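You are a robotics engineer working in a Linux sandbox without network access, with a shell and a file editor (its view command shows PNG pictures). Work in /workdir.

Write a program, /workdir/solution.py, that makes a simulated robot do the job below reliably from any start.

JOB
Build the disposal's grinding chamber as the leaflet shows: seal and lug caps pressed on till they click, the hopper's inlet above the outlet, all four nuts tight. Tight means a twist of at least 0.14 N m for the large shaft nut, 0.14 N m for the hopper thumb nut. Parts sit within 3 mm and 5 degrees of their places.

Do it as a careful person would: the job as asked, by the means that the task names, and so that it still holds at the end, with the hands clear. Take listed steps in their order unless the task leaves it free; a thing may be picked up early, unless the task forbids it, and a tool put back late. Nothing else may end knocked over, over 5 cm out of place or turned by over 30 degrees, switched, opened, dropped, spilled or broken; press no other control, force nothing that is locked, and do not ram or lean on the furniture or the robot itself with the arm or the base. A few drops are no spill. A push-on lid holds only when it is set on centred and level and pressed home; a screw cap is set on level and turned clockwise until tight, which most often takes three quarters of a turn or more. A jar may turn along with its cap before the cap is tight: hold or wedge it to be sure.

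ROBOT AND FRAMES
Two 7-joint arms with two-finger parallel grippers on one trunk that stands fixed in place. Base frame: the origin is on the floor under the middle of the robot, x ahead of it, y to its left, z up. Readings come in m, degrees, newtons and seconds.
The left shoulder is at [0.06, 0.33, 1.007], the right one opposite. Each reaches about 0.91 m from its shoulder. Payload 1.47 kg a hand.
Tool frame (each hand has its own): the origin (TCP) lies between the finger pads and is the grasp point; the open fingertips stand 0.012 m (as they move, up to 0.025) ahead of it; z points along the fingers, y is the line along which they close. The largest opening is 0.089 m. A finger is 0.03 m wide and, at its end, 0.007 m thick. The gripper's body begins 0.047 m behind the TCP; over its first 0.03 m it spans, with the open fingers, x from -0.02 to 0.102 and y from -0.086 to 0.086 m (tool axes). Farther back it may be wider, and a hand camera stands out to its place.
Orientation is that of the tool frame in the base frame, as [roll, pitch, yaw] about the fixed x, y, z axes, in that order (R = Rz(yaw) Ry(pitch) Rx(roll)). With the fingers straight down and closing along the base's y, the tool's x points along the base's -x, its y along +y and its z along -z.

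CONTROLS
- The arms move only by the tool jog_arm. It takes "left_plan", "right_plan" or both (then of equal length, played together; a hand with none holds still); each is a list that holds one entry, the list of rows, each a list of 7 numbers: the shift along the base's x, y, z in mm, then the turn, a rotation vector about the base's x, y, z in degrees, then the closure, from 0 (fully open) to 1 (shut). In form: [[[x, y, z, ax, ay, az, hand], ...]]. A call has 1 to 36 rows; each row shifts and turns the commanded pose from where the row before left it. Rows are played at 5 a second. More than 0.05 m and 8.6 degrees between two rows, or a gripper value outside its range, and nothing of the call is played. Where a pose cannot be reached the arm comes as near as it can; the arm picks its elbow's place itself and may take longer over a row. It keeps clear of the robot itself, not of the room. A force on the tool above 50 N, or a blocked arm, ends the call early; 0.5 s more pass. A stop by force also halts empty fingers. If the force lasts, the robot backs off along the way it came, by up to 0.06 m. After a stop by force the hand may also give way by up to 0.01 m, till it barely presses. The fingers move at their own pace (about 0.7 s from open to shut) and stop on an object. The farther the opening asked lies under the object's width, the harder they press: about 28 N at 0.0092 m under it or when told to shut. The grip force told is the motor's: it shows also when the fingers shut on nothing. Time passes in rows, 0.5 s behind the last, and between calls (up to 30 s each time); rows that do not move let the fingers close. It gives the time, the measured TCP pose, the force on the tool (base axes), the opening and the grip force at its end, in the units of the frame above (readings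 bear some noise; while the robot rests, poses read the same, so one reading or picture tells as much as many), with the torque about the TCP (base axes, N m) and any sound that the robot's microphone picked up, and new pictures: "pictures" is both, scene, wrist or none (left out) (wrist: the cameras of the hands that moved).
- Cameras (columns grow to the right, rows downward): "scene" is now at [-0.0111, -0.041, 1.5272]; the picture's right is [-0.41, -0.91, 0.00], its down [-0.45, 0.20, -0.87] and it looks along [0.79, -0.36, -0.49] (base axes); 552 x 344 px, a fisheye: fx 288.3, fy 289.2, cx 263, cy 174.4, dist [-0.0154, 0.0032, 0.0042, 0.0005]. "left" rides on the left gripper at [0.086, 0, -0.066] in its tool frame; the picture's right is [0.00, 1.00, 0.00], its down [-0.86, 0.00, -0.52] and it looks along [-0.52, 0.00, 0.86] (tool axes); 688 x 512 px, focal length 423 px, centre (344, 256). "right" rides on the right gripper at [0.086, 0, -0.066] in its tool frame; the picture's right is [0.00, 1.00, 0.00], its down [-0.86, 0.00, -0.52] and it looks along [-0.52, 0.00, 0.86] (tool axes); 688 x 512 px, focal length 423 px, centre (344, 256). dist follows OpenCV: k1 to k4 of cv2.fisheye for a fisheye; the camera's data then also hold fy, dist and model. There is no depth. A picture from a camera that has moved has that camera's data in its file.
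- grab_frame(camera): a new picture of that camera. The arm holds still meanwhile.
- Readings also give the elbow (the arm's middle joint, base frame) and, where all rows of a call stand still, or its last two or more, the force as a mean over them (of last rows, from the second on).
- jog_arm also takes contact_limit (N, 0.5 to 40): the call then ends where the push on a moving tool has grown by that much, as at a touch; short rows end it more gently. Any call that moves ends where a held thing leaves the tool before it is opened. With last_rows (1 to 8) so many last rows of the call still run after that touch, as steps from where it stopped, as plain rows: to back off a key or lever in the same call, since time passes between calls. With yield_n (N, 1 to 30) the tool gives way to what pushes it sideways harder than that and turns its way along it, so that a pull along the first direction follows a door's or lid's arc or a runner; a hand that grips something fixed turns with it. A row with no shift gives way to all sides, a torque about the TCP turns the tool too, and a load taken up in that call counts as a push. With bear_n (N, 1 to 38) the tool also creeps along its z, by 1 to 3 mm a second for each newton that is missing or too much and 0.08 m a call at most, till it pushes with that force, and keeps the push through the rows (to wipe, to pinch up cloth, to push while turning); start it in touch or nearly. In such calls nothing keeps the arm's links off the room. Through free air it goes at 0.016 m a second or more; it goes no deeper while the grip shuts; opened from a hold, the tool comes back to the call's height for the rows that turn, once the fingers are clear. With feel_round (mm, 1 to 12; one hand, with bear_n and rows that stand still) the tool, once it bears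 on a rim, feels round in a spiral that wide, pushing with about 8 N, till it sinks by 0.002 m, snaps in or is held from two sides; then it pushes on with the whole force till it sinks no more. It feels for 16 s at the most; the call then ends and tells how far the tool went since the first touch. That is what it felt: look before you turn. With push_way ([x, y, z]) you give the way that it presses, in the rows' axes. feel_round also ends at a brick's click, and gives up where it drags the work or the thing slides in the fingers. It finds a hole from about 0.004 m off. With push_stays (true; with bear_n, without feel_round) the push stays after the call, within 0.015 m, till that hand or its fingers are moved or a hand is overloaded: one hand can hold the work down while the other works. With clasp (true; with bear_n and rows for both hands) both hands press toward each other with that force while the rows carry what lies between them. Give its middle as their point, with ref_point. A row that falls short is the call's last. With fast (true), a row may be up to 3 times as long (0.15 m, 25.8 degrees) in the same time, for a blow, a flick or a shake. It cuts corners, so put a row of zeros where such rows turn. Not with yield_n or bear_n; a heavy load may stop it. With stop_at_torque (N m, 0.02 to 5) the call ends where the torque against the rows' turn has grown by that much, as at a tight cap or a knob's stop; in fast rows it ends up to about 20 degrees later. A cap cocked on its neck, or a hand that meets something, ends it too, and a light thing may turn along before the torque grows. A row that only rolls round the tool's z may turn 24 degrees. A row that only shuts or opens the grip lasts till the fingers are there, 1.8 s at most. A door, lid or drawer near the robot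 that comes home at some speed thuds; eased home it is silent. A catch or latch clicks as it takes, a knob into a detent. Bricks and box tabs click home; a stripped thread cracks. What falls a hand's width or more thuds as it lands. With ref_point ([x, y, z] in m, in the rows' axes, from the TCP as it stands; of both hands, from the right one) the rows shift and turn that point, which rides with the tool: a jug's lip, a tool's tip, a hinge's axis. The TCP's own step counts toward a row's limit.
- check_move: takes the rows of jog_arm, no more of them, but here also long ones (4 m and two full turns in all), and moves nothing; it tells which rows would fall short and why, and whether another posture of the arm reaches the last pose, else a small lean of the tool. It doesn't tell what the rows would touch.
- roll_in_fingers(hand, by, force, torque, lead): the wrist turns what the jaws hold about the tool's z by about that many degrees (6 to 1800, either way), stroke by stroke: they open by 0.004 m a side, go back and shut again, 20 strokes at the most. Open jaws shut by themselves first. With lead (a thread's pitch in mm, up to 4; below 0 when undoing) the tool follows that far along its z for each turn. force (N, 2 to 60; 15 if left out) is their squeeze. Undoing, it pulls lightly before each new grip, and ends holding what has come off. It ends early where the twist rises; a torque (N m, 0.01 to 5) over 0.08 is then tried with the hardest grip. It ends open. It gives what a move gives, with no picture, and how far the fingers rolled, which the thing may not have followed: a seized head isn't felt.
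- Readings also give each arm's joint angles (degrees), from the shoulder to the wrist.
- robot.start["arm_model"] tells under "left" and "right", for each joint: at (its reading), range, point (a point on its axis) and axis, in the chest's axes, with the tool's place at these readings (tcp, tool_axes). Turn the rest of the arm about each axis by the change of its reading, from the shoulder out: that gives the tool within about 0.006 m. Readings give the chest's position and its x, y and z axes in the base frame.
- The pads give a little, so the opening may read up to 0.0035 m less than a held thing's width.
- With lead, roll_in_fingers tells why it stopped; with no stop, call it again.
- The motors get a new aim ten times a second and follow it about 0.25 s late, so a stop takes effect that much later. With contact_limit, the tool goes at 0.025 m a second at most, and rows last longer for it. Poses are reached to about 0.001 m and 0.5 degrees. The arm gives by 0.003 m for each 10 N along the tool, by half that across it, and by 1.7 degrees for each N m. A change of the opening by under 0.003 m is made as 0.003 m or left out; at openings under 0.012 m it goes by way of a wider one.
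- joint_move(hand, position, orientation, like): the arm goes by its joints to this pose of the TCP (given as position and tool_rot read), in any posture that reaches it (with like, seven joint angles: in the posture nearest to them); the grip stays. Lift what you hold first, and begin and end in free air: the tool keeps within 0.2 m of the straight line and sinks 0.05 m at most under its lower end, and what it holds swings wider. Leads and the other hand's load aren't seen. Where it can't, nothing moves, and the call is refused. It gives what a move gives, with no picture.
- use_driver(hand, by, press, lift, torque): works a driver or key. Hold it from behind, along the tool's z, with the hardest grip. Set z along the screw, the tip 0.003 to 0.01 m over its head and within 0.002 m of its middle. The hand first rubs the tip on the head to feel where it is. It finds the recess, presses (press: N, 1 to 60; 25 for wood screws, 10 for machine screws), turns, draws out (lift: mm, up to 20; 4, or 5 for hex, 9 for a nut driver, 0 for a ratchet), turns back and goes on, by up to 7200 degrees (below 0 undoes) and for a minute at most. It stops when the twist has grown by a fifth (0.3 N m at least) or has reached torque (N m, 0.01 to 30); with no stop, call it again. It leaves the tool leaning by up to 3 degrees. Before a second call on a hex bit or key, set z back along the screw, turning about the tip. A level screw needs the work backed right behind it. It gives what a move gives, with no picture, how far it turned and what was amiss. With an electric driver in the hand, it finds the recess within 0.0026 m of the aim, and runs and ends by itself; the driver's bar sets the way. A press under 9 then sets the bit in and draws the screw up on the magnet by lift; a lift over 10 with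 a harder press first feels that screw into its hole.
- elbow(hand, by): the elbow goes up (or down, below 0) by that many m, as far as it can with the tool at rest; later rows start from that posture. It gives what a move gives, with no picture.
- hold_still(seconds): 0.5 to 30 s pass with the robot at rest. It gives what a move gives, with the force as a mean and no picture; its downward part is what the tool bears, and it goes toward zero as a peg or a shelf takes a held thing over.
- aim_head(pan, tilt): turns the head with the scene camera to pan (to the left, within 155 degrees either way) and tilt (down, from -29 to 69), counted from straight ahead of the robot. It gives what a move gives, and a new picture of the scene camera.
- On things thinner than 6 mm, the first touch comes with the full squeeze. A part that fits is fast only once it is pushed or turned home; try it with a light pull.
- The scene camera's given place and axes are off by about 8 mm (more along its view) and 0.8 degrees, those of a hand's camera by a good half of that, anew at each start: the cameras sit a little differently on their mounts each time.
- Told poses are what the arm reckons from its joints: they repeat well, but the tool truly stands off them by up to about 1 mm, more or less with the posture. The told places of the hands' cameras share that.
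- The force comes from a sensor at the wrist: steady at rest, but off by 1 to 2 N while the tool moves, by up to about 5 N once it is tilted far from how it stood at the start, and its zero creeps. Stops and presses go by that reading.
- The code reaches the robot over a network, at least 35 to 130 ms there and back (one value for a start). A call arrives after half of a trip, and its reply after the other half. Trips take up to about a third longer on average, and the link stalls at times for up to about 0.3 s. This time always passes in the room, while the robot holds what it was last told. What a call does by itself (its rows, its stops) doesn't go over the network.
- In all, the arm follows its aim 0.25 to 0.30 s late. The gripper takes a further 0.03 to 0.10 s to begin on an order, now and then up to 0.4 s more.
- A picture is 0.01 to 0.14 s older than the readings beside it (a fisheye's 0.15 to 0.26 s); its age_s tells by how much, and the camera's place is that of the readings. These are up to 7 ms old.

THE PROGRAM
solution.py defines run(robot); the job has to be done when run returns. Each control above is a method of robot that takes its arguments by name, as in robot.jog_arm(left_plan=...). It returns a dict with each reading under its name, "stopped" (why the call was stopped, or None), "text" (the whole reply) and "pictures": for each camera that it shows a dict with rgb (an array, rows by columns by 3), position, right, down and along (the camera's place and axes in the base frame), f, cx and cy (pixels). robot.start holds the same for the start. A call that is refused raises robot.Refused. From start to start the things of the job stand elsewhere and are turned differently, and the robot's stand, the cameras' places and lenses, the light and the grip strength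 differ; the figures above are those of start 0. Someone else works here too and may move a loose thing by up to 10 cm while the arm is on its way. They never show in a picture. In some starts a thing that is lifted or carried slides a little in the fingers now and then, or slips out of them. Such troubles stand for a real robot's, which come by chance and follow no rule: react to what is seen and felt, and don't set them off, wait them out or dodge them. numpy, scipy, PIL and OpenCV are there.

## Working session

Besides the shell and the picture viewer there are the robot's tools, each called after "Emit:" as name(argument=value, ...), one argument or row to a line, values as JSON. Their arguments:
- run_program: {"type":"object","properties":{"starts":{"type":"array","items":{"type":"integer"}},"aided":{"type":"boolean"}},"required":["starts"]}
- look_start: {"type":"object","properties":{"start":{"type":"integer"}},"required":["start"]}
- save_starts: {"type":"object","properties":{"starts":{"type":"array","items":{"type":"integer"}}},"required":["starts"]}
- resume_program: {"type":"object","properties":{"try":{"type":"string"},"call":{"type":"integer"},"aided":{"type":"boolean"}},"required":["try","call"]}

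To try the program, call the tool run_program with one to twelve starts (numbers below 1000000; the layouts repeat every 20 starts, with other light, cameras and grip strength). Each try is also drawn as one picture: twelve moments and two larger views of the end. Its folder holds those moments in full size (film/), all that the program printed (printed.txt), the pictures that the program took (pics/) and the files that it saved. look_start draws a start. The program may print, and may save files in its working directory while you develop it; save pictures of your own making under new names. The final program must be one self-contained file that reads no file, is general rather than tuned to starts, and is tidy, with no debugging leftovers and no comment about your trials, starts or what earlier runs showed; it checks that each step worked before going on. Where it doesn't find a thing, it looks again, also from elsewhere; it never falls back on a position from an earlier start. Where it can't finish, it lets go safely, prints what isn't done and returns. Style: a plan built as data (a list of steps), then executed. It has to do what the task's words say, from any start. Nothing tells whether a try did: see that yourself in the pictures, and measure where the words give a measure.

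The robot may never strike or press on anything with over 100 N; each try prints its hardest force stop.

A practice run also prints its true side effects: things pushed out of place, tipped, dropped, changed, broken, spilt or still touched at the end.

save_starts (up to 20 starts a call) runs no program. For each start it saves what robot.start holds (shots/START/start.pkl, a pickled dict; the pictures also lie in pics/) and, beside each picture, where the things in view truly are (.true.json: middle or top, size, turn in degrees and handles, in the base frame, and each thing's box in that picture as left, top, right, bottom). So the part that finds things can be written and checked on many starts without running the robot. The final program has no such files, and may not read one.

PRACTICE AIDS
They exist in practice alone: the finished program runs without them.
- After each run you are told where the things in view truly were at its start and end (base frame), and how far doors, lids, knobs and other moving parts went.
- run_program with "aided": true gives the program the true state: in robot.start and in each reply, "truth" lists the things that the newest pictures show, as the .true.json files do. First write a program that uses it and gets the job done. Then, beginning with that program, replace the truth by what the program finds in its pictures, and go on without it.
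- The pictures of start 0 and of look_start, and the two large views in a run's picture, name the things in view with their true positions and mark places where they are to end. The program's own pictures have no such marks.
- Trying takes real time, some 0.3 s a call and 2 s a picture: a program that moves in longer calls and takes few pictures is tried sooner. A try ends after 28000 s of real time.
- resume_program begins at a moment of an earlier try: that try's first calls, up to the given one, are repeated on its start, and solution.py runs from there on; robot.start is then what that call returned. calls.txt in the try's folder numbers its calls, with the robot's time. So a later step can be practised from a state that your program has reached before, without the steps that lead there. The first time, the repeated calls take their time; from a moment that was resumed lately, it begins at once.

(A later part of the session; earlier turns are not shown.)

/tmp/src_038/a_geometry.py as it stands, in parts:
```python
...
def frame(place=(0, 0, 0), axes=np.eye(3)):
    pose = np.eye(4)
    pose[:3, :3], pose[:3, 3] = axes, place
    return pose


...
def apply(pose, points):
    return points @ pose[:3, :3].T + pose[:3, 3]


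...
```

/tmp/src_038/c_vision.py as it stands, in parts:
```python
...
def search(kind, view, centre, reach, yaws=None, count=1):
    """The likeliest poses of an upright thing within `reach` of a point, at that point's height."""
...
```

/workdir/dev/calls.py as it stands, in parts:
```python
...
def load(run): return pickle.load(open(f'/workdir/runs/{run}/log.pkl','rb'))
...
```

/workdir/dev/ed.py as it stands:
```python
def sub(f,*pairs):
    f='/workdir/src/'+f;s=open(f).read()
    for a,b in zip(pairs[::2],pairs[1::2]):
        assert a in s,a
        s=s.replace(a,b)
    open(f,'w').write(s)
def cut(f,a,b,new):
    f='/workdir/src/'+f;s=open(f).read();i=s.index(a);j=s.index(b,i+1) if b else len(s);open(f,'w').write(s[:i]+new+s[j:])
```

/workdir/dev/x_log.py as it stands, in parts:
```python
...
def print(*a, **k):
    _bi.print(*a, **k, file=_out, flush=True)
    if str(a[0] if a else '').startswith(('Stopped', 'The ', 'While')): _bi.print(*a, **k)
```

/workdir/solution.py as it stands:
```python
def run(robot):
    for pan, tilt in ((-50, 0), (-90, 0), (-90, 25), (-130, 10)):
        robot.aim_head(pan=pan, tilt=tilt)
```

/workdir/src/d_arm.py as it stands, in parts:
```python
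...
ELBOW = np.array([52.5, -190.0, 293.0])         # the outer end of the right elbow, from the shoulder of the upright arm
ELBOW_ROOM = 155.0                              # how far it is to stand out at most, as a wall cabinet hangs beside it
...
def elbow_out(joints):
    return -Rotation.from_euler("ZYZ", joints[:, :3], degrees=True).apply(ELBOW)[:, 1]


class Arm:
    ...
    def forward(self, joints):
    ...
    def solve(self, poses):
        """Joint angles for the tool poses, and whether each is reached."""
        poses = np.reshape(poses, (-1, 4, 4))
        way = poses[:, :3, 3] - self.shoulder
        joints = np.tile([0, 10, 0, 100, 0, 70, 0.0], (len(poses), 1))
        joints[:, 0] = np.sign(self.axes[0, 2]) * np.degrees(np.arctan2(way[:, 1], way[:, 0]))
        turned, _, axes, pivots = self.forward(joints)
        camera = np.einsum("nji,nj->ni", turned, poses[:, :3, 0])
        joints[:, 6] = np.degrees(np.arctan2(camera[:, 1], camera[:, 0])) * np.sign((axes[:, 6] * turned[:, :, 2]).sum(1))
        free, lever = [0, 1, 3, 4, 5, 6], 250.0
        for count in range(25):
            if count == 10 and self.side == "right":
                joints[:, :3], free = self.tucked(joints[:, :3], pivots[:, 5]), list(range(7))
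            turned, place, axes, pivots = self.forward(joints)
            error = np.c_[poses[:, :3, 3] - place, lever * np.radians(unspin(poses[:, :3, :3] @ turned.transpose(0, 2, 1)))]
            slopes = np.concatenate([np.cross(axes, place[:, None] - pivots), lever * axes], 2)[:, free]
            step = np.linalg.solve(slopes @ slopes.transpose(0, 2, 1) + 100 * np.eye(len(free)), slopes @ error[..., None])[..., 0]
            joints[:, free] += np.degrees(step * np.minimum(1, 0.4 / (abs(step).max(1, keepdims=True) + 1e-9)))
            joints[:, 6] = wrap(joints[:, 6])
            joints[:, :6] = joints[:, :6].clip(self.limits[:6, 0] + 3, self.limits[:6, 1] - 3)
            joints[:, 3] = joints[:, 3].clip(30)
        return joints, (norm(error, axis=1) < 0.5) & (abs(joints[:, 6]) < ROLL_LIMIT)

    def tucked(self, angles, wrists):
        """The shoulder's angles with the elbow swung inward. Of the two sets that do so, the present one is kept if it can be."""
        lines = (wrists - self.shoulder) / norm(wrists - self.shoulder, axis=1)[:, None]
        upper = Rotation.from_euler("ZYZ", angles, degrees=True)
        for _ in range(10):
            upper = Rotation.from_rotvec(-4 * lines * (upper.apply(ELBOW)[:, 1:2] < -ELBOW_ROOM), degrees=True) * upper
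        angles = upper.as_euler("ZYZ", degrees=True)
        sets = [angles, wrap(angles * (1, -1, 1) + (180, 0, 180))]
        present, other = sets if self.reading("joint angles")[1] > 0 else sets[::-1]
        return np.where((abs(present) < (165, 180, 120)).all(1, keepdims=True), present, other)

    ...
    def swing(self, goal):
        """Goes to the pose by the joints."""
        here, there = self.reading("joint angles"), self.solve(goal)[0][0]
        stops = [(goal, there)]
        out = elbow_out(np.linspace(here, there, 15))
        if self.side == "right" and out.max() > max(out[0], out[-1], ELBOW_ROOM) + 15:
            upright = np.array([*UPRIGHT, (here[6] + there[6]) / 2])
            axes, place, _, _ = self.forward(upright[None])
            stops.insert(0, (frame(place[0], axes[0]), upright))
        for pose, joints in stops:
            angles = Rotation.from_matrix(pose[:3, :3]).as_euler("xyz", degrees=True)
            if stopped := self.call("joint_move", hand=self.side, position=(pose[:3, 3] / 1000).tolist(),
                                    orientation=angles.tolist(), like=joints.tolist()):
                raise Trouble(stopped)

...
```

```bash
cd /workdir/dev; export OMP_NUM_THREADS=1; cat > t21.py <<'E'
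from lib import *
class R: pass
r=R();r.start=pickle.load(open('/workdir/shots/17/start.pkl','rb'))
arm=Arm(r,'right')
old=Arm.tucked
def t(s,a,w):
    o=old(s,a,w);print('  ',a.round(),w.round(),o.round(),elbow_out(a).round(),elbow_out(o).round());return o
Arm.tucked=t
for q in ([38,-29,-9,165,6,-17,-10],[5,-48,15,152,12,76,13],[2,56,-23,35,22,76,-14]):
    R_,p,_,_=arm.forward(np.array([q],float));T=frame(p[0],R_[0]);q,ok=arm.solve(T);print(q.round(),ok,elbow_out(q).round())
E
python3 t21.py
```

```text
   [[ 30. -29.   0.]] [[ 229. -226. 1098.]] [[  0. -33.  27.]] [212.] [145.]
[[ 35. -29.  -9. 165.  -1. -17.  -4.]] [ True] [230.]
   [[ 24. -46.   0.]] [[ 220. -258. 1227.]] [[ -8. -50.  19.]] [245.] [140.]
[[  5. -48.  15. 152.  12.  76.  13.]] [ True] [181.]
   [[-5. 54.  0.]] [[ 669. -388. 1211.]] [[  6.  58. -41.]] [215.] [154.]
[[  2.  56. -23.  35.  22.  76. -14.]] [ True] [188.]
```

```bash
cd /workdir/dev; export OMP_NUM_THREADS=1; python3 - <<'E'
from ed import sub,cut
sub('d_arm.py','if count == 10 and self.side == "right":','if 8 < count < 20 and self.side == "right":',
'''        for _ in range(10):
            upper = Rotation.from_rotvec(-4 * lines * (upper.apply(ELBOW)[:, 1:2] < -ELBOW_ROOM), degrees=True) * upper
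        angles = upper.as_euler("ZYZ", degrees=True)
''','''        swing = (0.4 * (elbow_out(angles) - ELBOW_ROOM)).clip(0, 10)
        angles = (Rotation.from_rotvec(-swing[:, None] * lines, degrees=True) * upper).as_euler("ZYZ", degrees=True)
''')
E
python3 t21.py | grep -v '^  ';  H=505 python3 mock.py 0 1 2 4 6 8 17 19 2>&1 | grep -v '^$' | sed -e 's/seal:r0\/0 spacer:r0\/0//' -e 's/lug:r0\/. //g' -e 's/cap:r0\/. //g' | cut -c1-330 | awk '/^==/{n=0} {if(n++<4 || /elbow/)print}'
```

```text
[[ 12. -26.   0. 160. -51. -21.  40.]] [ True] [202.]
[[ -2. -50.  21. 152.  16.  77.   8.]] [ True] [153.]
[[  6.  59. -40.  34.  37.  79. -17.]] [ True] [155.]
== 0 [ 666. -132.] -97 [  18. -281.] [ 15. 295.] DRAW [-40.   4.   0.] 8.0;  flywheel:r10/12 nut:r0/1 ~114 ring:r0/1 gasket:l0/7 hopper:l15/21 nut:r0/7 ~72 nut:r0/2 ~68 nut:r0/5 ~60 RETURN [39.8 -3.6  0. ] -97.0;    lean right 59 9 14.0; 8 s elbow -498 ups 4
== 1 [446. -23.] -93 [ -40. -287.] [ 18. 289.]  flywheel:r0/2 nut:r0/1 ~114 ring:r0/1 gasket:l0/6 hopper:l0/6 nut:r0/7 ~72 nut:r0/2 ~68 nut:r0/6 ~44 7 s elbow -499 ups 22
== 2 [672.   6.] -89 [   8. -306.] [ 33. 257.] DRAW [-86. -51.  -0.] 8.0;  flywheel:r5/7 nut:r0/1 ~114 ring:r0/1 gasket:l0/6 hopper:l5/11 nut:r0/1 ~68 nut:r0/4 ~68 nut:r0/7 ~60 RETURN [86.2 50.8  0. ] -89.0;    lean right 61 8 2.0; 
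  HOUSE [  34. -549. 1283.] 24 [ 23.   8.  -0.  94.  -0.  77. 109.] [ 21. -27.  -5. 162. -38. -18.  27.] [[541.0, -125.0, 1044.0], [460.0, -119.0, 1044.0]]10 s elbow -549 ups 4
== 4 [674. -76.] 103 [  54. -289.] [ 74. 274.] DRAW [-44.  -9.   0.] 8.0; 
  HOUSE [  52. -571. 1265.] 0 [  33.  -28.  -15.  126.   -7.   82. -159.] [ 22.  43.   0.  54.  -0.  82. -79.] [[389.0, -250.0, 1069.0], [674.0, -76.0, 968.0]] flywheel:r15/19 nut:r0/1 ~114 ring:r10/12 gasket:l0/7 hopper:l15/21 hopper:l10/19 nut:r0/7 ~32 nut:r0/6 ~72 nut:r0/3 ~68 RETURN [44.1  9.   0. ] 103.0;    lean right 59 3
== 6 [ 518. -473.] -54 [-177. -202.] [246. 154.]  flywheel:r0/0 
  HOUSE [ 116. -535. 1289.] 14 [ 0.  0. 45. 98.  0. 82. 17.] [-13.  24. -53.  94.  20.  72.  35.] [[398.0, 8.0, 1082.0], [371.0, -790.0, 981.0]]nut:r0/1 ~114 
  HOUSE [  70. -507. 1312.] 15 [  0.   0.  45.  98.   0.  82. -30.] [-42. -11.   9. 130.  31.  55. -85.] [[398.0, 8.0, 1082.0], [479.0, -501.0, 984.0]]ring:r0/1 
  HOUSE [  70. -507. 1312.] 9 [-42. -11.   9. 130.  31.  55. -85.] [  0.   0.  45.  98.   0.  82. -39.] [[479.0, -501.0, 984.0], [398.0, 8.0, 1082.0]]
  HOUSE [ 145. -509. 1299.] 9 [ 27.  16. -62.  93.  14.  79.  15.] [ 0.  0. 45. 98.  0. 82.  4.] [[527.0, -564.0, 1044.0], [398.0, 8.0, 1082.0]]7 s elbow -535 ups 15
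== 8 [453.  -6.] -92 [ -22. -321.] [ -8. 270.]  flywheel:r0/2 nut:r0/1 ~114 ring:r0/1 gasket:l0/6 hopper:l0/6 nut:r0/0 ~68 nut:r0/9 ~72 nut:r0/6 ~44 7 s elbow -499 ups 21
== 17 [684. -34.] 86 [  44. -301.] [ 89. 268.] DRAW [-87. -24.   0.] 8.0;  flywheel:r15/21 nut:r0/1 ~114 ring:r5/8 gasket:l0/6 hopper:l20/26 hopper:l5/15 nut:r0/8 ~56 nut:r0/6 ~72 nut:r0/7 ~72 RETURN [86.9 23.5  0. ] 86.0;    lean right 59 3 16.0; 16 s elbow -491 ups 4
== 19 [ 632. -129.] -77 [ -14. -292.] [ 21. 293.] DRAW [-15.   1.   0.] 8.0;  flywheel:r0/2 nut:r0/1 ~114 ring:r0/2 gasket:l0/7 hopper:l15/22 nut:r0/5 ~72 nut:r0/4 ~68 nut:r0/8 ~72 8 s elbow -499 ups 8
```

```bash
cd /workdir/dev; export OMP_NUM_THREADS=1; python3 - <<'E'
from ed import sub,cut
sub('d_arm.py','free, lever = [0, 1, 3, 4, 5, 6], 250.0','ease, lever = np.array([1, 1, 0, 1, 1, 1, 1]), 250.0',
'joints[:, :3], free = self.tucked(joints[:, :3], pivots[:, 5]), list(range(7))','joints[:, :3], ease = self.tucked(joints[:, :3], pivots[:, 5]), np.array([0.3, 0.3, 0.3, 1, 1, 1, 1])',
'lever * axes], 2)[:, free]','lever * axes], 2) * ease[:, None]','np.eye(len(free))','np.eye(7)',
'slopes @ error[..., None])[..., 0]','slopes @ error[..., None])[..., 0] * ease','joints[:, free] +=','joints +=')
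E
python3 t21.py | grep -v '^  ';  H=505 python3 mock.py 0 1 2 3 4 5 7 8 9 10 11 12 13 14 15 17 18 19 2>&1 | grep -v '^$' | sed -e 's/seal:r0\/0 spacer:r0\/0//' -e 's/lug:r0\/. //g' -e 's/cap:r0\/. //g' | cut -c1-330 | awk '/^==/{n=0} {if(n++<4 || /elbow/)print}'
```

```text
[[-17. -27.  22. 156. -68. -31.  60.]] [ True] [142.]
[[ -4. -50.  22. 152.  17.  78.   7.]] [ True] [146.]
[[  6.  59. -40.  34.  37.  79. -18.]] [ True] [155.]
== 0 [ 666. -132.] -97 [  18. -281.] [ 15. 295.] DRAW [-40.   4.   0.] 8.0;  flywheel:r10/12 nut:r0/1 ~114 ring:r0/1 gasket:l0/7 hopper:l15/21 nut:r0/7 ~72 nut:r0/2 ~68 nut:r0/5 ~60 RETURN [39.8 -3.6  0. ] -97.0;    lean right 59 9 14.0; 11 s elbow -499 ups 4
== 1 [446. -23.] -93 [ -40. -287.] [ 18. 289.]  flywheel:r0/1 nut:r0/1 ~114 ring:r0/1 gasket:l0/6 hopper:l0/6 nut:r0/7 ~72 nut:r0/2 ~68 nut:r0/6 ~44 9 s elbow -500 ups 20
== 2 [672.   6.] -89 [   8. -306.] [ 33. 257.] DRAW [-86. -51.  -0.] 8.0;  flywheel:r5/7 nut:r0/1 ~114 ring:r0/1 gasket:l0/6 hopper:l5/11 nut:r0/1 ~68 nut:r0/4 ~68 nut:r0/7 ~60 RETURN [86.2 50.8  0. ] -89.0;    lean right 61 8 2.0; 9 s elbow -488 ups 5
== 3 [678. -68.] -95 [  13. -286.] [ 50. 278.] DRAW [-68. -15.   0.] 8.0;  flywheel:r10/12 nut:r0/1 ~114 ring:r0/2 gasket:l0/6 hopper:l10/16 nut:r0/4 ~72 nut:r0/7 ~72 nut:r0/3 ~56 RETURN [68.4 14.9  0. ] -95.0;    lean right 59 3 16.0; 7 s elbow -500 ups 4
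== 4 [674. -76.] 103 [  54. -289.] [ 74. 274.] DRAW [-44.  -9.   0.] 8.0; 
  HOUSE [  52. -571. 1265.] 0 [  33.  -28.  -15.  126.   -7.   82. -159.] [ 22.  43.   0.  54.  -0.  82. -79.] [[389.0, -250.0, 1069.0], [674.0, -76.0, 968.0]] flywheel:r15/19 nut:r0/1 ~114 ring:r10/12 gasket:l0/7 hopper:l15/21 hopper:l10/19 nut:r0/7 ~32 nut:r0/6 ~72 nut:r0/3 ~68 RETURN [44.1  9.   0. ] 103.0;    lean right 59 3
== 5 [ 618. -118.] -8 [  68. -293.] [ 91. 271.]  flywheel:r10/14 nut:r0/1 ~114 ring:r0/1 gasket:l0/7 hopper:l20/36 nut:r0/6 ~72 nut:r0/11 ~24 nut:r0/1 ~68 7 s elbow -493 ups 4
== 7 [ 612. -136.] 9 [  83. -280.] [ 76. 285.]  flywheel:r10/17 nut:r0/1 ~114 ring:r0/1 gasket:l0/7 hopper:l20/37 nut:r0/4 ~72 nut:r0/5 ~44 nut:r0/7 ~72 7 s elbow -493 ups 4
== 8 [453.  -6.] -92 [ -22. -321.] [ -8. 270.]  flywheel:r0/2 nut:r0/1 ~114 ring:r0/1 gasket:l0/6 hopper:l0/6 nut:r0/0 ~68 nut:r0/9 ~72 nut:r0/6 ~44 8 s elbow -500 ups 20
== 9 [ 732. -107.] -85 [ -10. -320.] [  4. 264.] DRAW [-113.  -19.    0.] 8.0;  flywheel:r20/23 nut:r0/1 ~114 ring:r0/2 gasket:l0/7 hopper:l15/21 nut:r0/3 ~72 nut:r0/4 ~68 nut:r0/3 ~68 RETURN [113.4  19.3   0. ] -85.0;    lean right 55 1 19.0; 8 s elbow -496 ups 6
== 10 [687. -76.] -96 [  -7. -266.] [ 26. 278.] DRAW [-73. -15.   0.] 8.0; 
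  HOUSE [  56. -568. 1268.] 0 [  33.  -28.  -15.  126.   -7.   81. -159.] [ 22.  48.   0.  47.  -0.  85. -80.] [[393.0, -246.0, 1064.0], [687.0, -76.0, 968.0]] flywheel:r5/7 nut:r0/1 ~114 ring:r0/1 gasket:l0/7 hopper:l10/16 nut:r0/4 ~72 nut:r0/7 ~72 nut:r0/3 ~56 RETURN [73.4 15.2  0. ] -96.0;    lean right 59 3 16.0; 8 s elbow -
== 11 [662. -14.] -107 [  18. -330.] [ 24. 270.] DRAW [-64. -12.   0.] 8.0;  flywheel:r5/6 nut:r0/1 ~114 ring:r0/1 gasket:l0/6 hopper:l0/5 nut:r0/3 ~72 nut:r0/7 ~72 nut:r0/5 ~36 RETURN [63.8 12.2  0. ] -107.0;    lean right 59 7 15.0; 9 s elbow -485 ups 4
== 12 [687. -79.] -12 [  30. -275.] [ 56. 295.] DRAW [-49. -10.   0.] 8.0;  flywheel:r15/19 nut:r0/1 ~114 ring:r0/2 gasket:l0/7 hopper:l20/34 nut:r0/8 ~72 nut:r0/7 ~28 nut:r0/4 ~72 RETURN [49.   9.9  0. ] -12.0;    lean right 59 3 16.0; 9 s elbow -497 ups 4
== 13 [700. -21.] 17 [  19. -270.] [ 43. 286.] DRAW [-103.  -19.    0.] 8.0; 
  HOUSE [  52. -533. 1296.] 0 [  21.  -28.    4.  116.    2.   92. -155.] [ 22.  54.   0.  36.   9.  85. -63.] [[348.0, -182.0, 1132.0], [700.0, -25.0, 970.0]] flywheel:r15/21 nut:r0/1 ~114 ring:r0/3 gasket:l0/6 hopper:l15/29 nut:r0/6 ~72 nut:r0/8 ~44 nut:r0/1 ~68 RETURN [103.3  18.7   0. ] 17.0;    lean right 59 6 15.0; 9 s elb
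== 14 [716. -27.] -167 [ -58. -272.] [ -7. 284.] DRAW [-140.   -9.    0.] 8.0;  flywheel:r0/1 nut:r0/1 ~114 ring:r0/1 gasket:l0/6 hopper:l5/12 nut:r0/5 ~72 nut:r0/3 ~68 nut:r0/12 ~72 RETURN [139.7   9.5   0. ] -167.0;    lean right 59 9 14.0; 7 s elbow -490 ups 4
== 15 [677. -61.] 8 [ -13. -278.] [  8. 266.] DRAW [-60.  -7.   0.] 8.0;  flywheel:r0/1 nut:r0/1 ~114 ring:r0/1 gasket:l0/6 hopper:l10/23 nut:r0/8 ~72 nut:r0/6 ~36 nut:r0/4 ~72 RETURN [59.6  7.1  0. ] 8.0;    lean right 59 7 15.0; 8 s elbow -490 ups 4
== 17 [684. -34.] 86 [  44. -301.] [ 89. 268.] DRAW [-87. -24.   0.] 8.0;  flywheel:r15/21 nut:r0/1 ~114 ring:r5/8 gasket:l0/6 hopper:l20/26 hopper:l5/15 nut:r0/8 ~56 nut:r0/6 ~72 nut:r0/7 ~72 RETURN [86.9 23.5  0. ] 86.0;    lean right 59 3 16.0; 14 s elbow -489 ups 4
== 18 [ 660. -132.] -90 [  21. -267.] [ 35. 278.] DRAW [-34.  -8.   0.] 8.0;  flywheel:r5/9 nut:r0/1 ~114 ring:r0/1 gasket:l0/8 hopper:l20/26 nut:r0/1 ~68 nut:r0/3 ~68 nut:r0/3 ~68 RETURN [34.1  7.7  0. ] -90.0;    lean right 61 8 0.0; 7 s elbow -491 ups 8
== 19 [ 632. -129.] -77 [ -14. -292.] [ 21. 293.] DRAW [-15.   1.   0.] 8.0;  flywheel:r0/2 nut:r0/1 ~114 ring:r0/2 gasket:l0/7 hopper:l15/22 nut:r0/5 ~72 nut:r0/4 ~68 nut:r0/8 ~72 11 s elbow -499 ups 8
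```

```bash
cd /workdir/dev; export OMP_NUM_THREADS=1; python3 - <<'E'
from ed import sub,cut
sub('d_arm.py','max(out[0], out[-1], ELBOW_ROOM) + 15','max(out[0], out[-1], ELBOW_ROOM) + 30')
E
python3 mock.py 1 8 6 17 1000 1001 1002 1003 1004 1005 1006 1007 1008 1009 1010 1011 1012 1013 1014 1015 2000 2001 2002 2003 3000 3001 2>&1 | grep -v '^$' | sed -e 's/seal:r0\/0 spacer:r0\/0//' -e 's/lug:r0\/. //g' -e 's/cap:r0\/. //g' -e 's/ring.*gasket/gasket/' -e 's/nut:r0\/[0-9]* //g' | cut -c1-330
```

```text
== 1 [446. -23.] -93 [ -40. -287.] [ 18. 289.]  flywheel:r0/1 ~114 gasket:l0/6 hopper:l0/6 ~72 ~68 ~44 7 s elbow -514 ups 9
== 8 [453.  -6.] -92 [ -22. -321.] [ -8. 270.]  flywheel:r0/2 ~114 gasket:l0/6 hopper:l0/6 ~68 ~72 ~44 6 s elbow -511 ups 11
== 6 [ 518. -473.] -54 [-177. -202.] [246. 154.]  flywheel:r0/0 ~114 gasket:r0/7 hopper:r10/21 ~72 ~20 ~72    LOW SWING right 18 [ 527. -564. 1044.] [ 398.    8. 1082.]; 6 s elbow -535 ups 12
== 17 [684. -34.] 86 [  44. -301.] [ 89. 268.] DRAW [-87. -24.   0.] 8.0;  flywheel:r15/21 ~114 gasket:l0/6 hopper:l20/26 hopper:l5/15 ~56 ~72 ~72 RETURN [86.9 23.5  0. ] 86.0;    lean right 59 3 16.0; 13 s elbow -489 ups 4
== 1000 [688. -70.] 131 [ -31. -299.] [-10. 286.] DRAW [-70.  -8.   0.] 8.0;  flywheel:r0/1 ~114 gasket:l0/6 hopper:l10/19 ~40 ~72 ~68 RETURN [69.6  7.6  0. ] 130.9;    lean right 59 6 15.0; 10 s elbow -488 ups 4
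== 1001 [ 612. -118.] -115 [  64. -270.] [ 90. 261.]  flywheel:r5/8 ~114 gasket:l0/7 hopper:l15/21 ~68 ~72 ~36 12 s elbow -496 ups 4
== 1002 [656. -23.] -35 [  -4. -287.] [ -5. 262.] DRAW [-72. -21.   0.] 4.0;  flywheel:r0/1 ~114 gasket:l0/6 hopper:l0/7 ~72 ~60 ~72 RETURN [72.1 20.7  0. ] -35.0;    lean right 59 3 16.0; 14 s elbow -492 ups 4
== 1003 [643. -66.] 74 [  36. -314.] [ 45. 280.] DRAW [-36. -27.   0.] 8.0;  flywheel:r5/9 ~114 gasket:l0/6 hopper:l0/9 hopper:l10/16 ~68 ~72 ~72 RETURN [36.3 26.5  0. ] 74.4;    lean right 59 4 26.0; 17 s elbow -494 ups 4
== 1004 [434. -21.] 51 [  30. -319.] [ 54. 267.]  flywheel:r0/1 ~114 gasket:l0/6 hopper:l0/9 ~72 ~72 ~68 7 s elbow -515 ups 10
== 1005 [458.  -8.] 160 [  61. -328.] [ 81. 284.]  flywheel:r0/1 ~114 gasket:l0/6 hopper:l0/7 ~60 ~68 ~72 7 s elbow -508 ups 6
== 1006 [688. -99.] -4 [ -26. -317.] [-10. 271.] DRAW [-45.  -3.   0.] 8.0;  flywheel:r5/6 ~114 gasket:l0/7 hopper:l15/30 ~72 ~28 ~72 RETURN [44.9  3.   0. ] -4.0;    lean right 59 7 15.0; 9 s elbow -490 ups 4
== 1007 [454. -30.] 114 [  25. -323.] [ 24. 271.]  flywheel:r0/2 ~114 gasket:l0/6 hopper:l0/8 ~36 ~68 ~68 8 s elbow -512 ups 7
== 1008 [ 716. -113.] -46 [  83. -329.] [ 90. 258.] DRAW [-92. -25.   0.] 8.0;  flywheel:r40/52 ~114 cap:r5/5 gasket:l0/7 TROUBLE fitting a hopper the hopper is out of reach
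19 s elbow -498 ups 3
== 1009 [440. -26.] 156 [  60. -305.] [ 80. 258.]  flywheel:r0/1 ~114 gasket:l0/6 hopper:l0/7 ~56 ~68 ~68 7 s elbow -511 ups 4
== 1010 [446.   9.] -86 [  63. -313.] [ 88. 260.]  flywheel:r0/1 ~114 gasket:l0/6 hopper:l0/6 ~68 ~72 ~48 7 s elbow -507 ups 5
== 1011 [ 683. -114.] 6 [ -48. -272.] [-10. 294.] DRAW [-44. -11.   0.] 8.0;  flywheel:r0/1 ~114 gasket:l0/8 hopper:l20/37 ~68 ~40 ~72 RETURN [43.6 11.3  0. ] 6.0;    lean right 61 9 0.0; 11 s elbow -498 ups 4
== 1012 [ 711. -109.] 72 [  65. -297.] [ 90. 262.] DRAW [-84. -33.   0.] 8.0;  flywheel:r30/39 ~114 gasket:l0/8 TROUBLE fitting a hopper the hopper is out of reach
14 s elbow -502 ups 3
== 1013 [620. -36.] 18 [   5. -311.] [ 27. 279.] DRAW [-25.   1.   0.] 8.0;  flywheel:r0/1 ~114 gasket:l0/6 hopper:l0/8 ~72 ~44 ~68 11 s elbow -515 ups 6
== 1014 [686.   3.] 24 [  84. -298.] [ 90. 282.] DRAW [-103.  -22.   -0.] 8.0;  flywheel:r25/31 ~114 gasket:l0/6    UNREACHABLE left [ 582.04  -23.43 1048.19] [ 44.  51.   0.  30. -24. 108. 107.];    UNREACHABLE left [ 582.04  -23.43 1048.19] [ 44.  51.   0.  30. -24. 108. 107.]; hopper:l25/41 nut:r5/5 ~72 ~48 ~68 RETURN [102.6 
== 1015 [689. -41.] -63 [ -47. -267.] [-10. 283.] DRAW [-123.   20.    0.] 7.0;  flywheel:r0/2 ~114 gasket:l0/6 hopper:l0/6 ~68 ~72 ~72 RETURN [123.3 -20.4   0. ] -63.2;    lean right 59 16 12.0; 8 s elbow -488 ups 4
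== 2000 [ 544. -429.] 166 [-172. -255.] [215. 180.]  flywheel:r0/1 ~114 gasket:r0/7 hopper:r10/17 ~72 ~72 ~52 6 s elbow -526 ups 13
== 2001 [ 419. -546.] -14 [-173. -250.] [277. 116.]  flywheel:r0/1 ~114 gasket:r0/7 hopper:r0/8 ~72 ~72 ~72    LOW SWING right 13 [ 485. -610. 1044.] [ 300. -340. 1070.]; 6 s elbow -520 ups 4
== 2002 [ 411. -520.] -101 [-259. -175.] [192. 180.]  flywheel:r0/0 ~114 gasket:r0/7 hopper:r0/6 ~72 ~72 ~72 6 s elbow -505 ups 4
== 2003 [ 538. -395.] 41 [-121. -317.] [222. 169.]  flywheel:r0/2 ~114 gasket:r0/7 hopper:r10/24 ~64 ~72 ~68 6 s elbow -532 ups 13
== 3000 [571. 424.] 16 [ 155. -239.] [-188.  222.] seal:l0/0 spacer:l0/0 flywheel:l20/23 nut:l0/1 ~114 lug:l0/1 lug:l0/0 cap:l0/0 cap:l0/0 gasket:l0/7 hopper:l0/7 nut:l0/9 ~72 nut:l0/6 ~64 nut:l0/3 ~72 6 s elbow -465 ups 0
== 3001 [472. 464.] -3 [ 211. -173.] [-131.  243.] seal:l0/0 spacer:l0/0 flywheel:l10/11 nut:l0/1 ~114 lug:l0/1 lug:l0/1 cap:l0/0 cap:l0/0 gasket:l0/7 hopper:l0/7 nut:l0/5 ~72 nut:l0/5 ~32 nut:l0/6 ~72 5 s elbow -465 ups 0
```

```bash
cd /workdir/runs; python3 - <<'E'
import glob,re,collections
S=collections.defaultdict(list);P=collections.defaultdict(list);n=collections.Counter()
for f in sorted(glob.glob('03[3-8]*/out.txt')):
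    t=open(f).read();kind=None
    L=[l for l in t.split('\n')]
    for l in L:
        m=re.search(r'SURVEY (\d+) of (\d+) (.*)',l)
        if m:
            n[(m[1],m[2])]+=1
            for k,s in re.findall(r'([a-z]+)([\d.]+)',m[3]): S[k].append((float(s),f[:12]))
        m=re.search(r'PICK (\w+ ?\w*) (left|right)',l)
        if m: kind=m[1]
        m=re.search(r'spot .* ([\d.]+)$',l)
        if m: P[kind].append((float(m[1]),f[:12]))
print(n)
for D in (S,P):
  for k in D: print(k,len(D[k]),sorted(D[k])[:5])
  print()
E
```

```text
Counter({('12', '12'): 76, ('2', '2'): 76})
nut 304 [(0.47, '035_start63/'), (0.48, '035_start63/'), (0.67, '035_start63/'), (0.71, '035_start63/'), (0.74, '035_start68/')]
spacer 76 [(0.83, '035_start69/'), (0.89, '035_start60/'), (0.91, '035_start67/'), (0.91, '038_start114'), (0.91, '038_start117')]
seal 76 [(0.84, '035_start68/'), (0.85, '035_start60/'), (0.85, '035_start69/'), (0.85, '038_start114'), (0.86, '035_start60/')]
flywheel 76 [(0.75, '038_start114'), (0.77, '035_start60/'), (0.77, '035_start68/'), (0.77, '035_start68/'), (0.77, '035_start71/')]
lug 152 [(0.73, '038_start114'), (0.77, '033_start59/'), (0.77, '034_start59/'), (0.78, '035_start69/'), (0.78, '035_start71/')]
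ring 76 [(0.75, '035_start63/'), (0.76, '035_start63/'), (0.78, '035_start69/'), (0.79, '035_start60/'), (0.81, '035_start64/')]
cap 152 [(0.69, '035_start60/'), (0.69, '035_start69/'), (0.7, '033_start40/'), (0.71, '035_start68/'), (0.73, '033_start43/')]
gasket 76 [(0.68, '033_start58/'), (0.82, '035_start67/'), (0.82, '038_start114'), (0.83, '035_start62/'), (0.85, '033_start43/')]
hopper 76 [(0.67, '033_start48/'), (0.68, '033_start43/'), (0.7, '033_start43/'), (0.7, '038_start104'), (0.7, '038_start114')]

grind ring 74 [(0.68, '035_start68/'), (0.73, '033_start59/'), (0.74, '034_start59/'), (0.76, '033_start48/'), (0.76, '035_start63/')]
body gasket 80 [(0.61, '034_start43/'), (0.63, '033_start43/'), (0.64, '035_start71/'), (0.66, '038_start116'), (0.71, '035_start70/')]
hopper 66 [(0.73, '038_start104'), (0.73, '038_start104'), (0.73, '038_start104'), (0.74, '034_start43/'), (0.76, '035_start64/')]
shaft seal 52 [(0.78, '035_start68/'), (0.85, '035_start60/'), (0.87, '035_start61/'), (0.87, '035_start64/'), (0.87, '038_start112')]
shaft spacer 51 [(0.7, '035_start60/'), (0.73, '038_start119'), (0.75, '035_start71/'), (0.77, '035_start64/'), (0.77, '035_start68/')]
flywheel 52 [(0.52, '038_start114'), (0.62, '035_start60/'), (0.66, '035_start63/'), (0.67, '038_start114'), (0.69, '035_start64/')]
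shaft nut 53 [(0.7, '035_start68/'), (0.76, '035_start63/'), (0.81, '035_start61/'), (0.82, '035_start60/'), (0.82, '035_start68/')]
swivel lug 101 [(0.67, '038_start114'), (0.74, '035_start64/'), (0.74, '038_start101'), (0.75, '035_start64/'), (0.77, '038_start114')]
lug cap 104 [(0.47, '038_start119'), (0.64, '038_start114'), (0.73, '038_start113'), (0.76, '038_start101'), (0.77, '035_start71/')]
thumb nut 146 [(0.48, '038_start117'), (0.53, '038_start117'), (0.68, '035_start68/'), (0.71, '035_start64/'), (0.73, '035_start60/')]
```

```bash
cd /workdir/runs; grep -E 'SURVEY|thumb|While' -A1 035_start63/out.txt | cut -c1-200 | head -30; cat ../dev/calls.py; cat ../dev/lk.py
```

```text
#1@25   SURVEY 12 of 12 spacer0.96 nut0.95 nut0.94 lug0.90 seal0.89 lug0.87 flywheel0.84 cap0.82 cap0.79 ring0.75 nut0.48 nut0.47
  SURVEY 12 of 12 seal0.94 nut0.93 spacer0.93 nut0.92 lug0.86 flywheel0.85 lug0.83 cap0.81 ring0.76 cap0.76 nut0.71 nut0.67
#2@35 CAL left [ 1.24 -2.48  4.76] [ 0.07 -0.22 -0.29] [641.52 255.4  752.29] 0.0 0.89
  SURVEY 2 of 2 gasket0.95 hopper0.87
  SURVEY 2 of 2 gasket0.93 hopper0.81
#3@83 DRAW [-66. -22.   0.] 8.0
--
PICK thumb nut right cost 4.7 lean 0 az -15 743.6
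  spot [-0.3   0.38  0.12] 0.0 0.93
--
PICK thumb nut right cost 3.8 lean 0 az -30 913.9
  spot [ 0.02  0.11 -0.18] 0.0 0.76
--
PICK thumb nut right cost 6.6 lean 0 az -30 1080.0
  spot [ 0.12  0.37 -0.1 ] 0.0 0.75
from lib import *
def load(run): return pickle.load(open(f'/workdir/runs/{run}/log.pkl','rb'))
def show(L,a=0,b=9999):
    for e in L:
        if not a<=e["n"]<=b or "reply" not in e or e['n']==0: continue
        k=e['args'];o=e['reply'];h='left' if 'left_plan' in k or k.get('hand')=='left' or k.get('camera')=='left' else 'right'
        if e['name'] in('hold_still','grab_frame'): continue
        rows=k.get(h+'_plan',[[]])[0];T=Rotation.from_euler('xyz',o[h+'_tool_rot'],degrees=True).as_matrix()
        print(e['n'],'%.0f'%o['clock'],e['name'][:5],h[0],len(rows) or '',np.sum(rows,0)[:6].round(1) if rows else '',{a:b for a,b in k.items() if a in('contact_limit','bear_n','feel_round')} or '','->',(1000*np.array(o[h+'_position'])).round(1),'az%.0f'%bearing(T[:,0]),'w%.1f'%(1000*o[h+'_opening']),'F',np.array(o[h+'_force']),'M%.2f'%o[h+'_moment'][2],(o['stopped'] or '')[:110],*[l for l in o['text'].splitlines() if 'heard' in l])
KINDS={k.name:k for k in (MOTOR,PARTS_TRAY,HOPPER_TRAY,SEAL,SPACER,FLYWHEEL,SHAFT_NUT,LUG,CAP,RING,GASKET,HOPPER,THUMB_NUT)}
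def looks(run,keep=lambda e:True):
    """(entry, view, things, load) for each picture"""
    L=load(run);files=sorted(glob.glob(f'/workdir/runs/{run}/pics/*_[lr]*.png'))[2:];out=[]
    for e,f in zip([e for e in L if 'state' in e],files):
        if not keep(e): continue
        s=e['state'];v=view(f,s['mount']);v.hand=Thing(hand_kind(round(s['opening'])),s['tool'])
        T=[Thing(KINDS[n],p) for n,p,_,_ in s['things']];ld=[t for t,x in zip(T,s['things']) if x[2]]
        out.append((e,v,T,ld[0] if ld else None))
    return out
if __name__=='__main__': show(load(sys.argv[1]),*map(int,sys.argv[2:]))
"""lk.py RUN KINDWORD n n n ... : crops round the loose parts of that kind"""
from calls import *
run,word,ns=sys.argv[1],sys.argv[2],list(map(int,sys.argv[3:]));ims=[]
for e,v,T,ld in looks(run,lambda e:e['n'] in ns):
    c=[t for t,x in zip(T,e['state']['things']) if word in t.kind.name and not x[3]]
    t=ld or min(c,key=lambda t:apart(t.pose,e['state']['tool']))
    uv=v.project(t.place+5*UP);h=40*423/norm(v.eye-t.place)
    im=Image.fromarray(((v.rgb/255.)**.7*255).astype(np.uint8)).crop((uv[0]-h,uv[1]-h,uv[0]+h,uv[1]+h)).resize((330,330),Image.LANCZOS)
    d=ImageDraw.Draw(im);d.text((3,3),f"{e['n']} {t.place.round(1)}",fill=(255,255,0));d.ellipse((163,163,167,167),fill=(0,255,0));ims.append(im)
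sheet(ims,4,'/tmp/m.png')
```

```bash
cd /workdir/dev; cat t10.py; cd ../runs; ls -d */ | wc -l; grep -H -E 'slipped|slid in' */printed.txt | cut -c1-130
```

```text
from sl import *
for r in sorted(glob.glob('/workdir/runs/*/log.pkl')):
  run=r.split('/')[-2]
  try: L=load(run)
  except Exception: continue
  held=None
  for i,e in enumerate(L):
    if 'state' in e:
        ld=[x for x in e['state']['things'] if x[2]]
        if ld and not held: held=(ld[0][0],L[i-1]['reply']['clock'],e['state']['tool'][:3,3])
        if not ld: held=None
    if 'reply' in e and 'left the tool' in (e['reply'].get('stopped') or '') and held:
        h='left' if 'left hand' in e['reply']['stopped'] else 'right';p=1000*np.array(e['reply'][h+'_position'])
        T=[(t.get('tilt'),t['centre']) for k in L[i:i+12] if 'reply' in k for t in truth(k['reply']) if NAMES.get(t['name']) is KINDS[held[0]] and norm(1000*np.array(t['centre'][:2])-held[2][:2])<90]
        print(run,held[0],e['name'],'dt %.1f'%(e['reply']['clock']-held[1]),(p-held[2]).round(),T[-1:] ,[l for l in e['reply']['text'].splitlines() if 'heard' in l])
154
023_start4/printed.txt:While fitting a swivel lug: the swivel lug has slid in the fingers.
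025_start42/printed.txt:While fitting a grind ring: the grind ring has slid in the fingers.
025_start52/printed.txt:While fitting a grind ring: the grind ring has slid in the fingers.
025_start53/printed.txt:While fitting a flywheel: the flywheel has slid in the fingers.
025_start54/printed.txt:While fitting a hopper: the hopper has slid in the fingers.
025_start55/printed.txt:While fitting a lug cap: the lug cap has slid in the fingers.
025_start57/printed.txt:While fitting a grind ring: the grind ring has slid in the fingers.
028_start43/printed.txt:While fitting a body gasket: the body gasket has slid in the fingers.
028_start43/printed.txt:While fitting a body gasket: the body gasket has slipped out of the fingers.
028_start43/printed.txt:While fitting a hopper: the hopper has slid in the fingers.
028_start43/printed.txt:While fitting a hopper: the hopper has slid in the fingers.
028_start43/printed.txt:While fitting a hopper: the hopper has slid in the fingers.
028_start44/printed.txt:While fitting a hopper: the hopper has slid in the fingers.
028_start45/printed.txt:While fitting a grind ring: the grind ring has slid in the fingers.
028_start45/printed.txt:While fitting a hopper: the hopper has slid in the fingers.
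028_start49/printed.txt:While fitting a grind ring: the grind ring has slid in the fingers.
028_start49/printed.txt:While fitting a grind ring: the grind ring has slid in the fingers.
028_start49/printed.txt:While fitting a grind ring: the grind ring has slid in the fingers.
028_start50/printed.txt:While fitting a grind ring: the grind ring has slid in the fingers.
028_start50/printed.txt:While fitting a grind ring: the grind ring has slid in the fingers.
028_start50/printed.txt:While fitting a grind ring: the grind ring has slid in the fingers.
028_start50/printed.txt:While fitting a grind ring: the grind ring has slid in the fingers.
028_start55/printed.txt:While fitting a swivel lug: the swivel lug has slid in the fingers.
028_start57/printed.txt:While fitting a lug cap: the lug cap has slid in the fingers.
028_start57/printed.txt:While fitting a lug cap: the lug cap has slid in the fingers.
028_start57/printed.txt:While fitting a hopper: the hopper has slid in the fingers.
028_start57/printed.txt:While fitting a hopper: the hopper has slid in the fingers.
030_start45/printed.txt:While fitting a body gasket: the body gasket has slid in the fingers.
031_start57/printed.txt:While fitting a body gasket: the body gasket has slid in the fingers.
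035_start68/printed.txt:While fitting a shaft spacer: the shaft spacer has slid in the fingers.
035_start68/printed.txt:While fitting a shaft nut: the shaft nut has slid in the fingers.
038_start101/printed.txt:While fitting a thumb nut: the thumb nut has slid in the fingers.
038_start117/printed.txt:While fitting a thumb nut: the thumb nut has slid in the fingers.
038_start118/printed.txt:While fitting a thumb nut: the thumb nut has slid in the fingers.
038_start119/printed.txt:While fitting a lug cap: the lug cap has slid in the fingers.
039_start117/printed.txt:While fitting a thumb nut: the thumb nut has slid in the fingers.
039_start117/printed.txt:While fitting a thumb nut: the thumb nut has slid in the fingers.
```

```bash
cd /workdir/dev; python3 t10.py 2>&1 | cut -c1-220; grep -l 'left the tool\|slipped out' ../runs/*/printed.txt | wc -l; ls -d ../runs/0{25,28,33,35,38}_* | wc -l; cat ../runs/038_start117/printed.txt | cut -c1-250;  cat ../runs/038_start119/printed.txt | cut -c1-250; grep -H While ../runs/03[358]*/printed.txt | grep -v 'start11[79]' | cut -c9-170
```

```text
019_start1 body gasket jog_arm dt 1.5 [ 0.  0. 32.] [(0, [0.396, 0.306, 0.756])] []
020_start1 shaft seal jog_arm dt 1.6 [-0. -0. 31.] [(0, [0.289, -0.226, 0.748])] []
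023_start14 flywheel jog_arm dt 1.7 [-0.  0. 39.] [(0, [0.761, -0.36, 0.754])] []
023_start5 flywheel jog_arm dt 1.8 [-0.  1. 39.] [(0, [0.793, -0.463, 0.754])] []
025_start53 flywheel jog_arm dt 1.9 [-0. -0. 39.] [(0, [0.822, -0.351, 0.754])] []
028_start40 swivel lug jog_arm dt 1.8 [-1. -0. 40.] [(0, [0.622, -0.395, 0.748])] []
028_start41 shaft seal jog_arm dt 26.8 [157. 202. 127.] [] []
028_start43 body gasket jog_arm dt 11.5 [ -58. -325.  158.] [] []
028_start45 body gasket jog_arm dt 4.4 [  0.  -1. 119.] [(0, [0.611, 0.178, 0.756])] []
028_start45 body gasket joint_move dt 7.3 [ -36. -251.  206.] [] []
028_start53 thumb nut jog_arm dt 1.5 [ 0. -0. 42.] [(0, [0.719, -0.32, 0.75])] []
028_start57 swivel lug jog_arm dt 1.5 [ 0. -0. 40.] [(0, [0.668, -0.313, 0.748])] []
028_start57 body gasket joint_move dt 6.8 [ -43. -327.  207.] [] []
035_start60 body gasket jog_arm dt 5.4 [  0.   0. 154.] [(0, [0.594, 0.186, 0.756])] []
035_start64 shaft seal jog_arm dt 0.9 [-1. -0.  8.] [(0, [0.624, -0.266, 0.748])] []
038_start112 shaft seal jog_arm dt 2.4 [ 0. -0. 40.] [] []
038_start117 shaft nut jog_arm dt 4.2 [  0.  -0. 128.] [] []
038_start117 thumb nut jog_arm dt 4.5 [ -9.   0. 137.] [] []
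16
56
While fitting a shaft nut: stopped in row 5 (right hand): the held thing left the tool; the commanded pose is now the measured one.
While fitting a lug cap: it does not click.
While fitting a thumb nut: stopped in row 5 (right hand): the held thing left the tool; the commanded pose is now the measured one.
While fitting a thumb nut: the thumb nut is no longer where it was.
While fitting a thumb nut: the thumb nut has slid in the fingers.
While fitting a thumb nut: the thumb nut is no longer where it was.
While fitting a thumb nut: the thumb nut is no longer where it was.
While fitting a thumb nut: the thumb nut is no longer where it was.
While fitting a thumb nut: the thumb nut is no longer where it was.
While fitting a thumb nut: the thumb nut is no longer where it was.
Stopped while fitting a thumb nut: it went wrong too often.
While fitting a lug cap: the lug cap is no longer where it was.
While fitting a lug cap: the lug cap is no longer where it was.
While fitting a lug cap: the lug cap has slid in the fingers.
While fitting a lug cap: the lug cap is no longer where it was.
While fitting a lug cap: the lug cap is no longer where it was.
While fitting a lug cap: the lug cap is no longer where it was.
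While fitting a lug cap: the lug cap is no longer where it was.
While fitting a lug cap: the lug cap is no longer where it was.
Stopped while fitting a lug cap: it went wrong too often.
033_start57/printed.txt:While fitting a body gasket: it does not go on.
033_start57/printed.txt:While fitting a body gasket: it does not go on.
035_start60/printed.txt:While fitting a body gasket: stopped in row 6 (left hand): the held thing left the tool; the commanded pose is now the measured one.
035_start62/printed.txt:While fitting a shaft spacer: the shaft spacer is no longer where it was.
035_start64/printed.txt:While fitting a shaft seal: stopped in row 1 (right hand): the held thing left the tool; the commanded pose is now the measured one.
035_start64/printed.txt:While fitting a swivel lug: the swivel lug is no longer where it was.
035_start67/printed.txt:While fitting a flywheel: the fingers don't get round the flywheel.
035_start68/printed.txt:While fitting a shaft spacer: the shaft spacer has slid in the fingers.
035_start68/printed.txt:While fitting a shaft nut: the shaft nut has slid in the fingers.
035_start68/printed.txt:While fitting a lug cap: it does not click.
038_start101/printed.txt:While fitting a shaft nut: the shaft nut is no longer where it was.
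038_start101/printed.txt:While fitting a thumb nut: the thumb nut has slid in the fingers.
038_start104/printed.txt:While fitting a thumb nut: the thumb nut is no longer where it was.
038_start106/printed.txt:While fitting a lug cap: it does not click.
038_start112/printed.txt:While fitting a shaft seal: stopped in row 4 (right hand): the held thing left the tool; the commanded pose is now the measured one.
038_start113/printed.txt:While fitting a thumb nut: the thumb nut is no longer where it was.
038_start114/printed.txt:While fitting a swivel lug: the fingers don't get round the swivel lug.
038_start114/printed.txt:While fitting a swivel lug: the swivel lug is out of reach.
038_start116/printed.txt:While fitting a lug cap: it does not click.
038_start118/printed.txt:While fitting a flywheel: the fingers don't get round the flywheel.
038_start118/printed.txt:While fitting a lug cap: the lug cap is no longer where it was.
038_start118/printed.txt:While fitting a thumb nut: the thumb nut has slid in the fingers.
```

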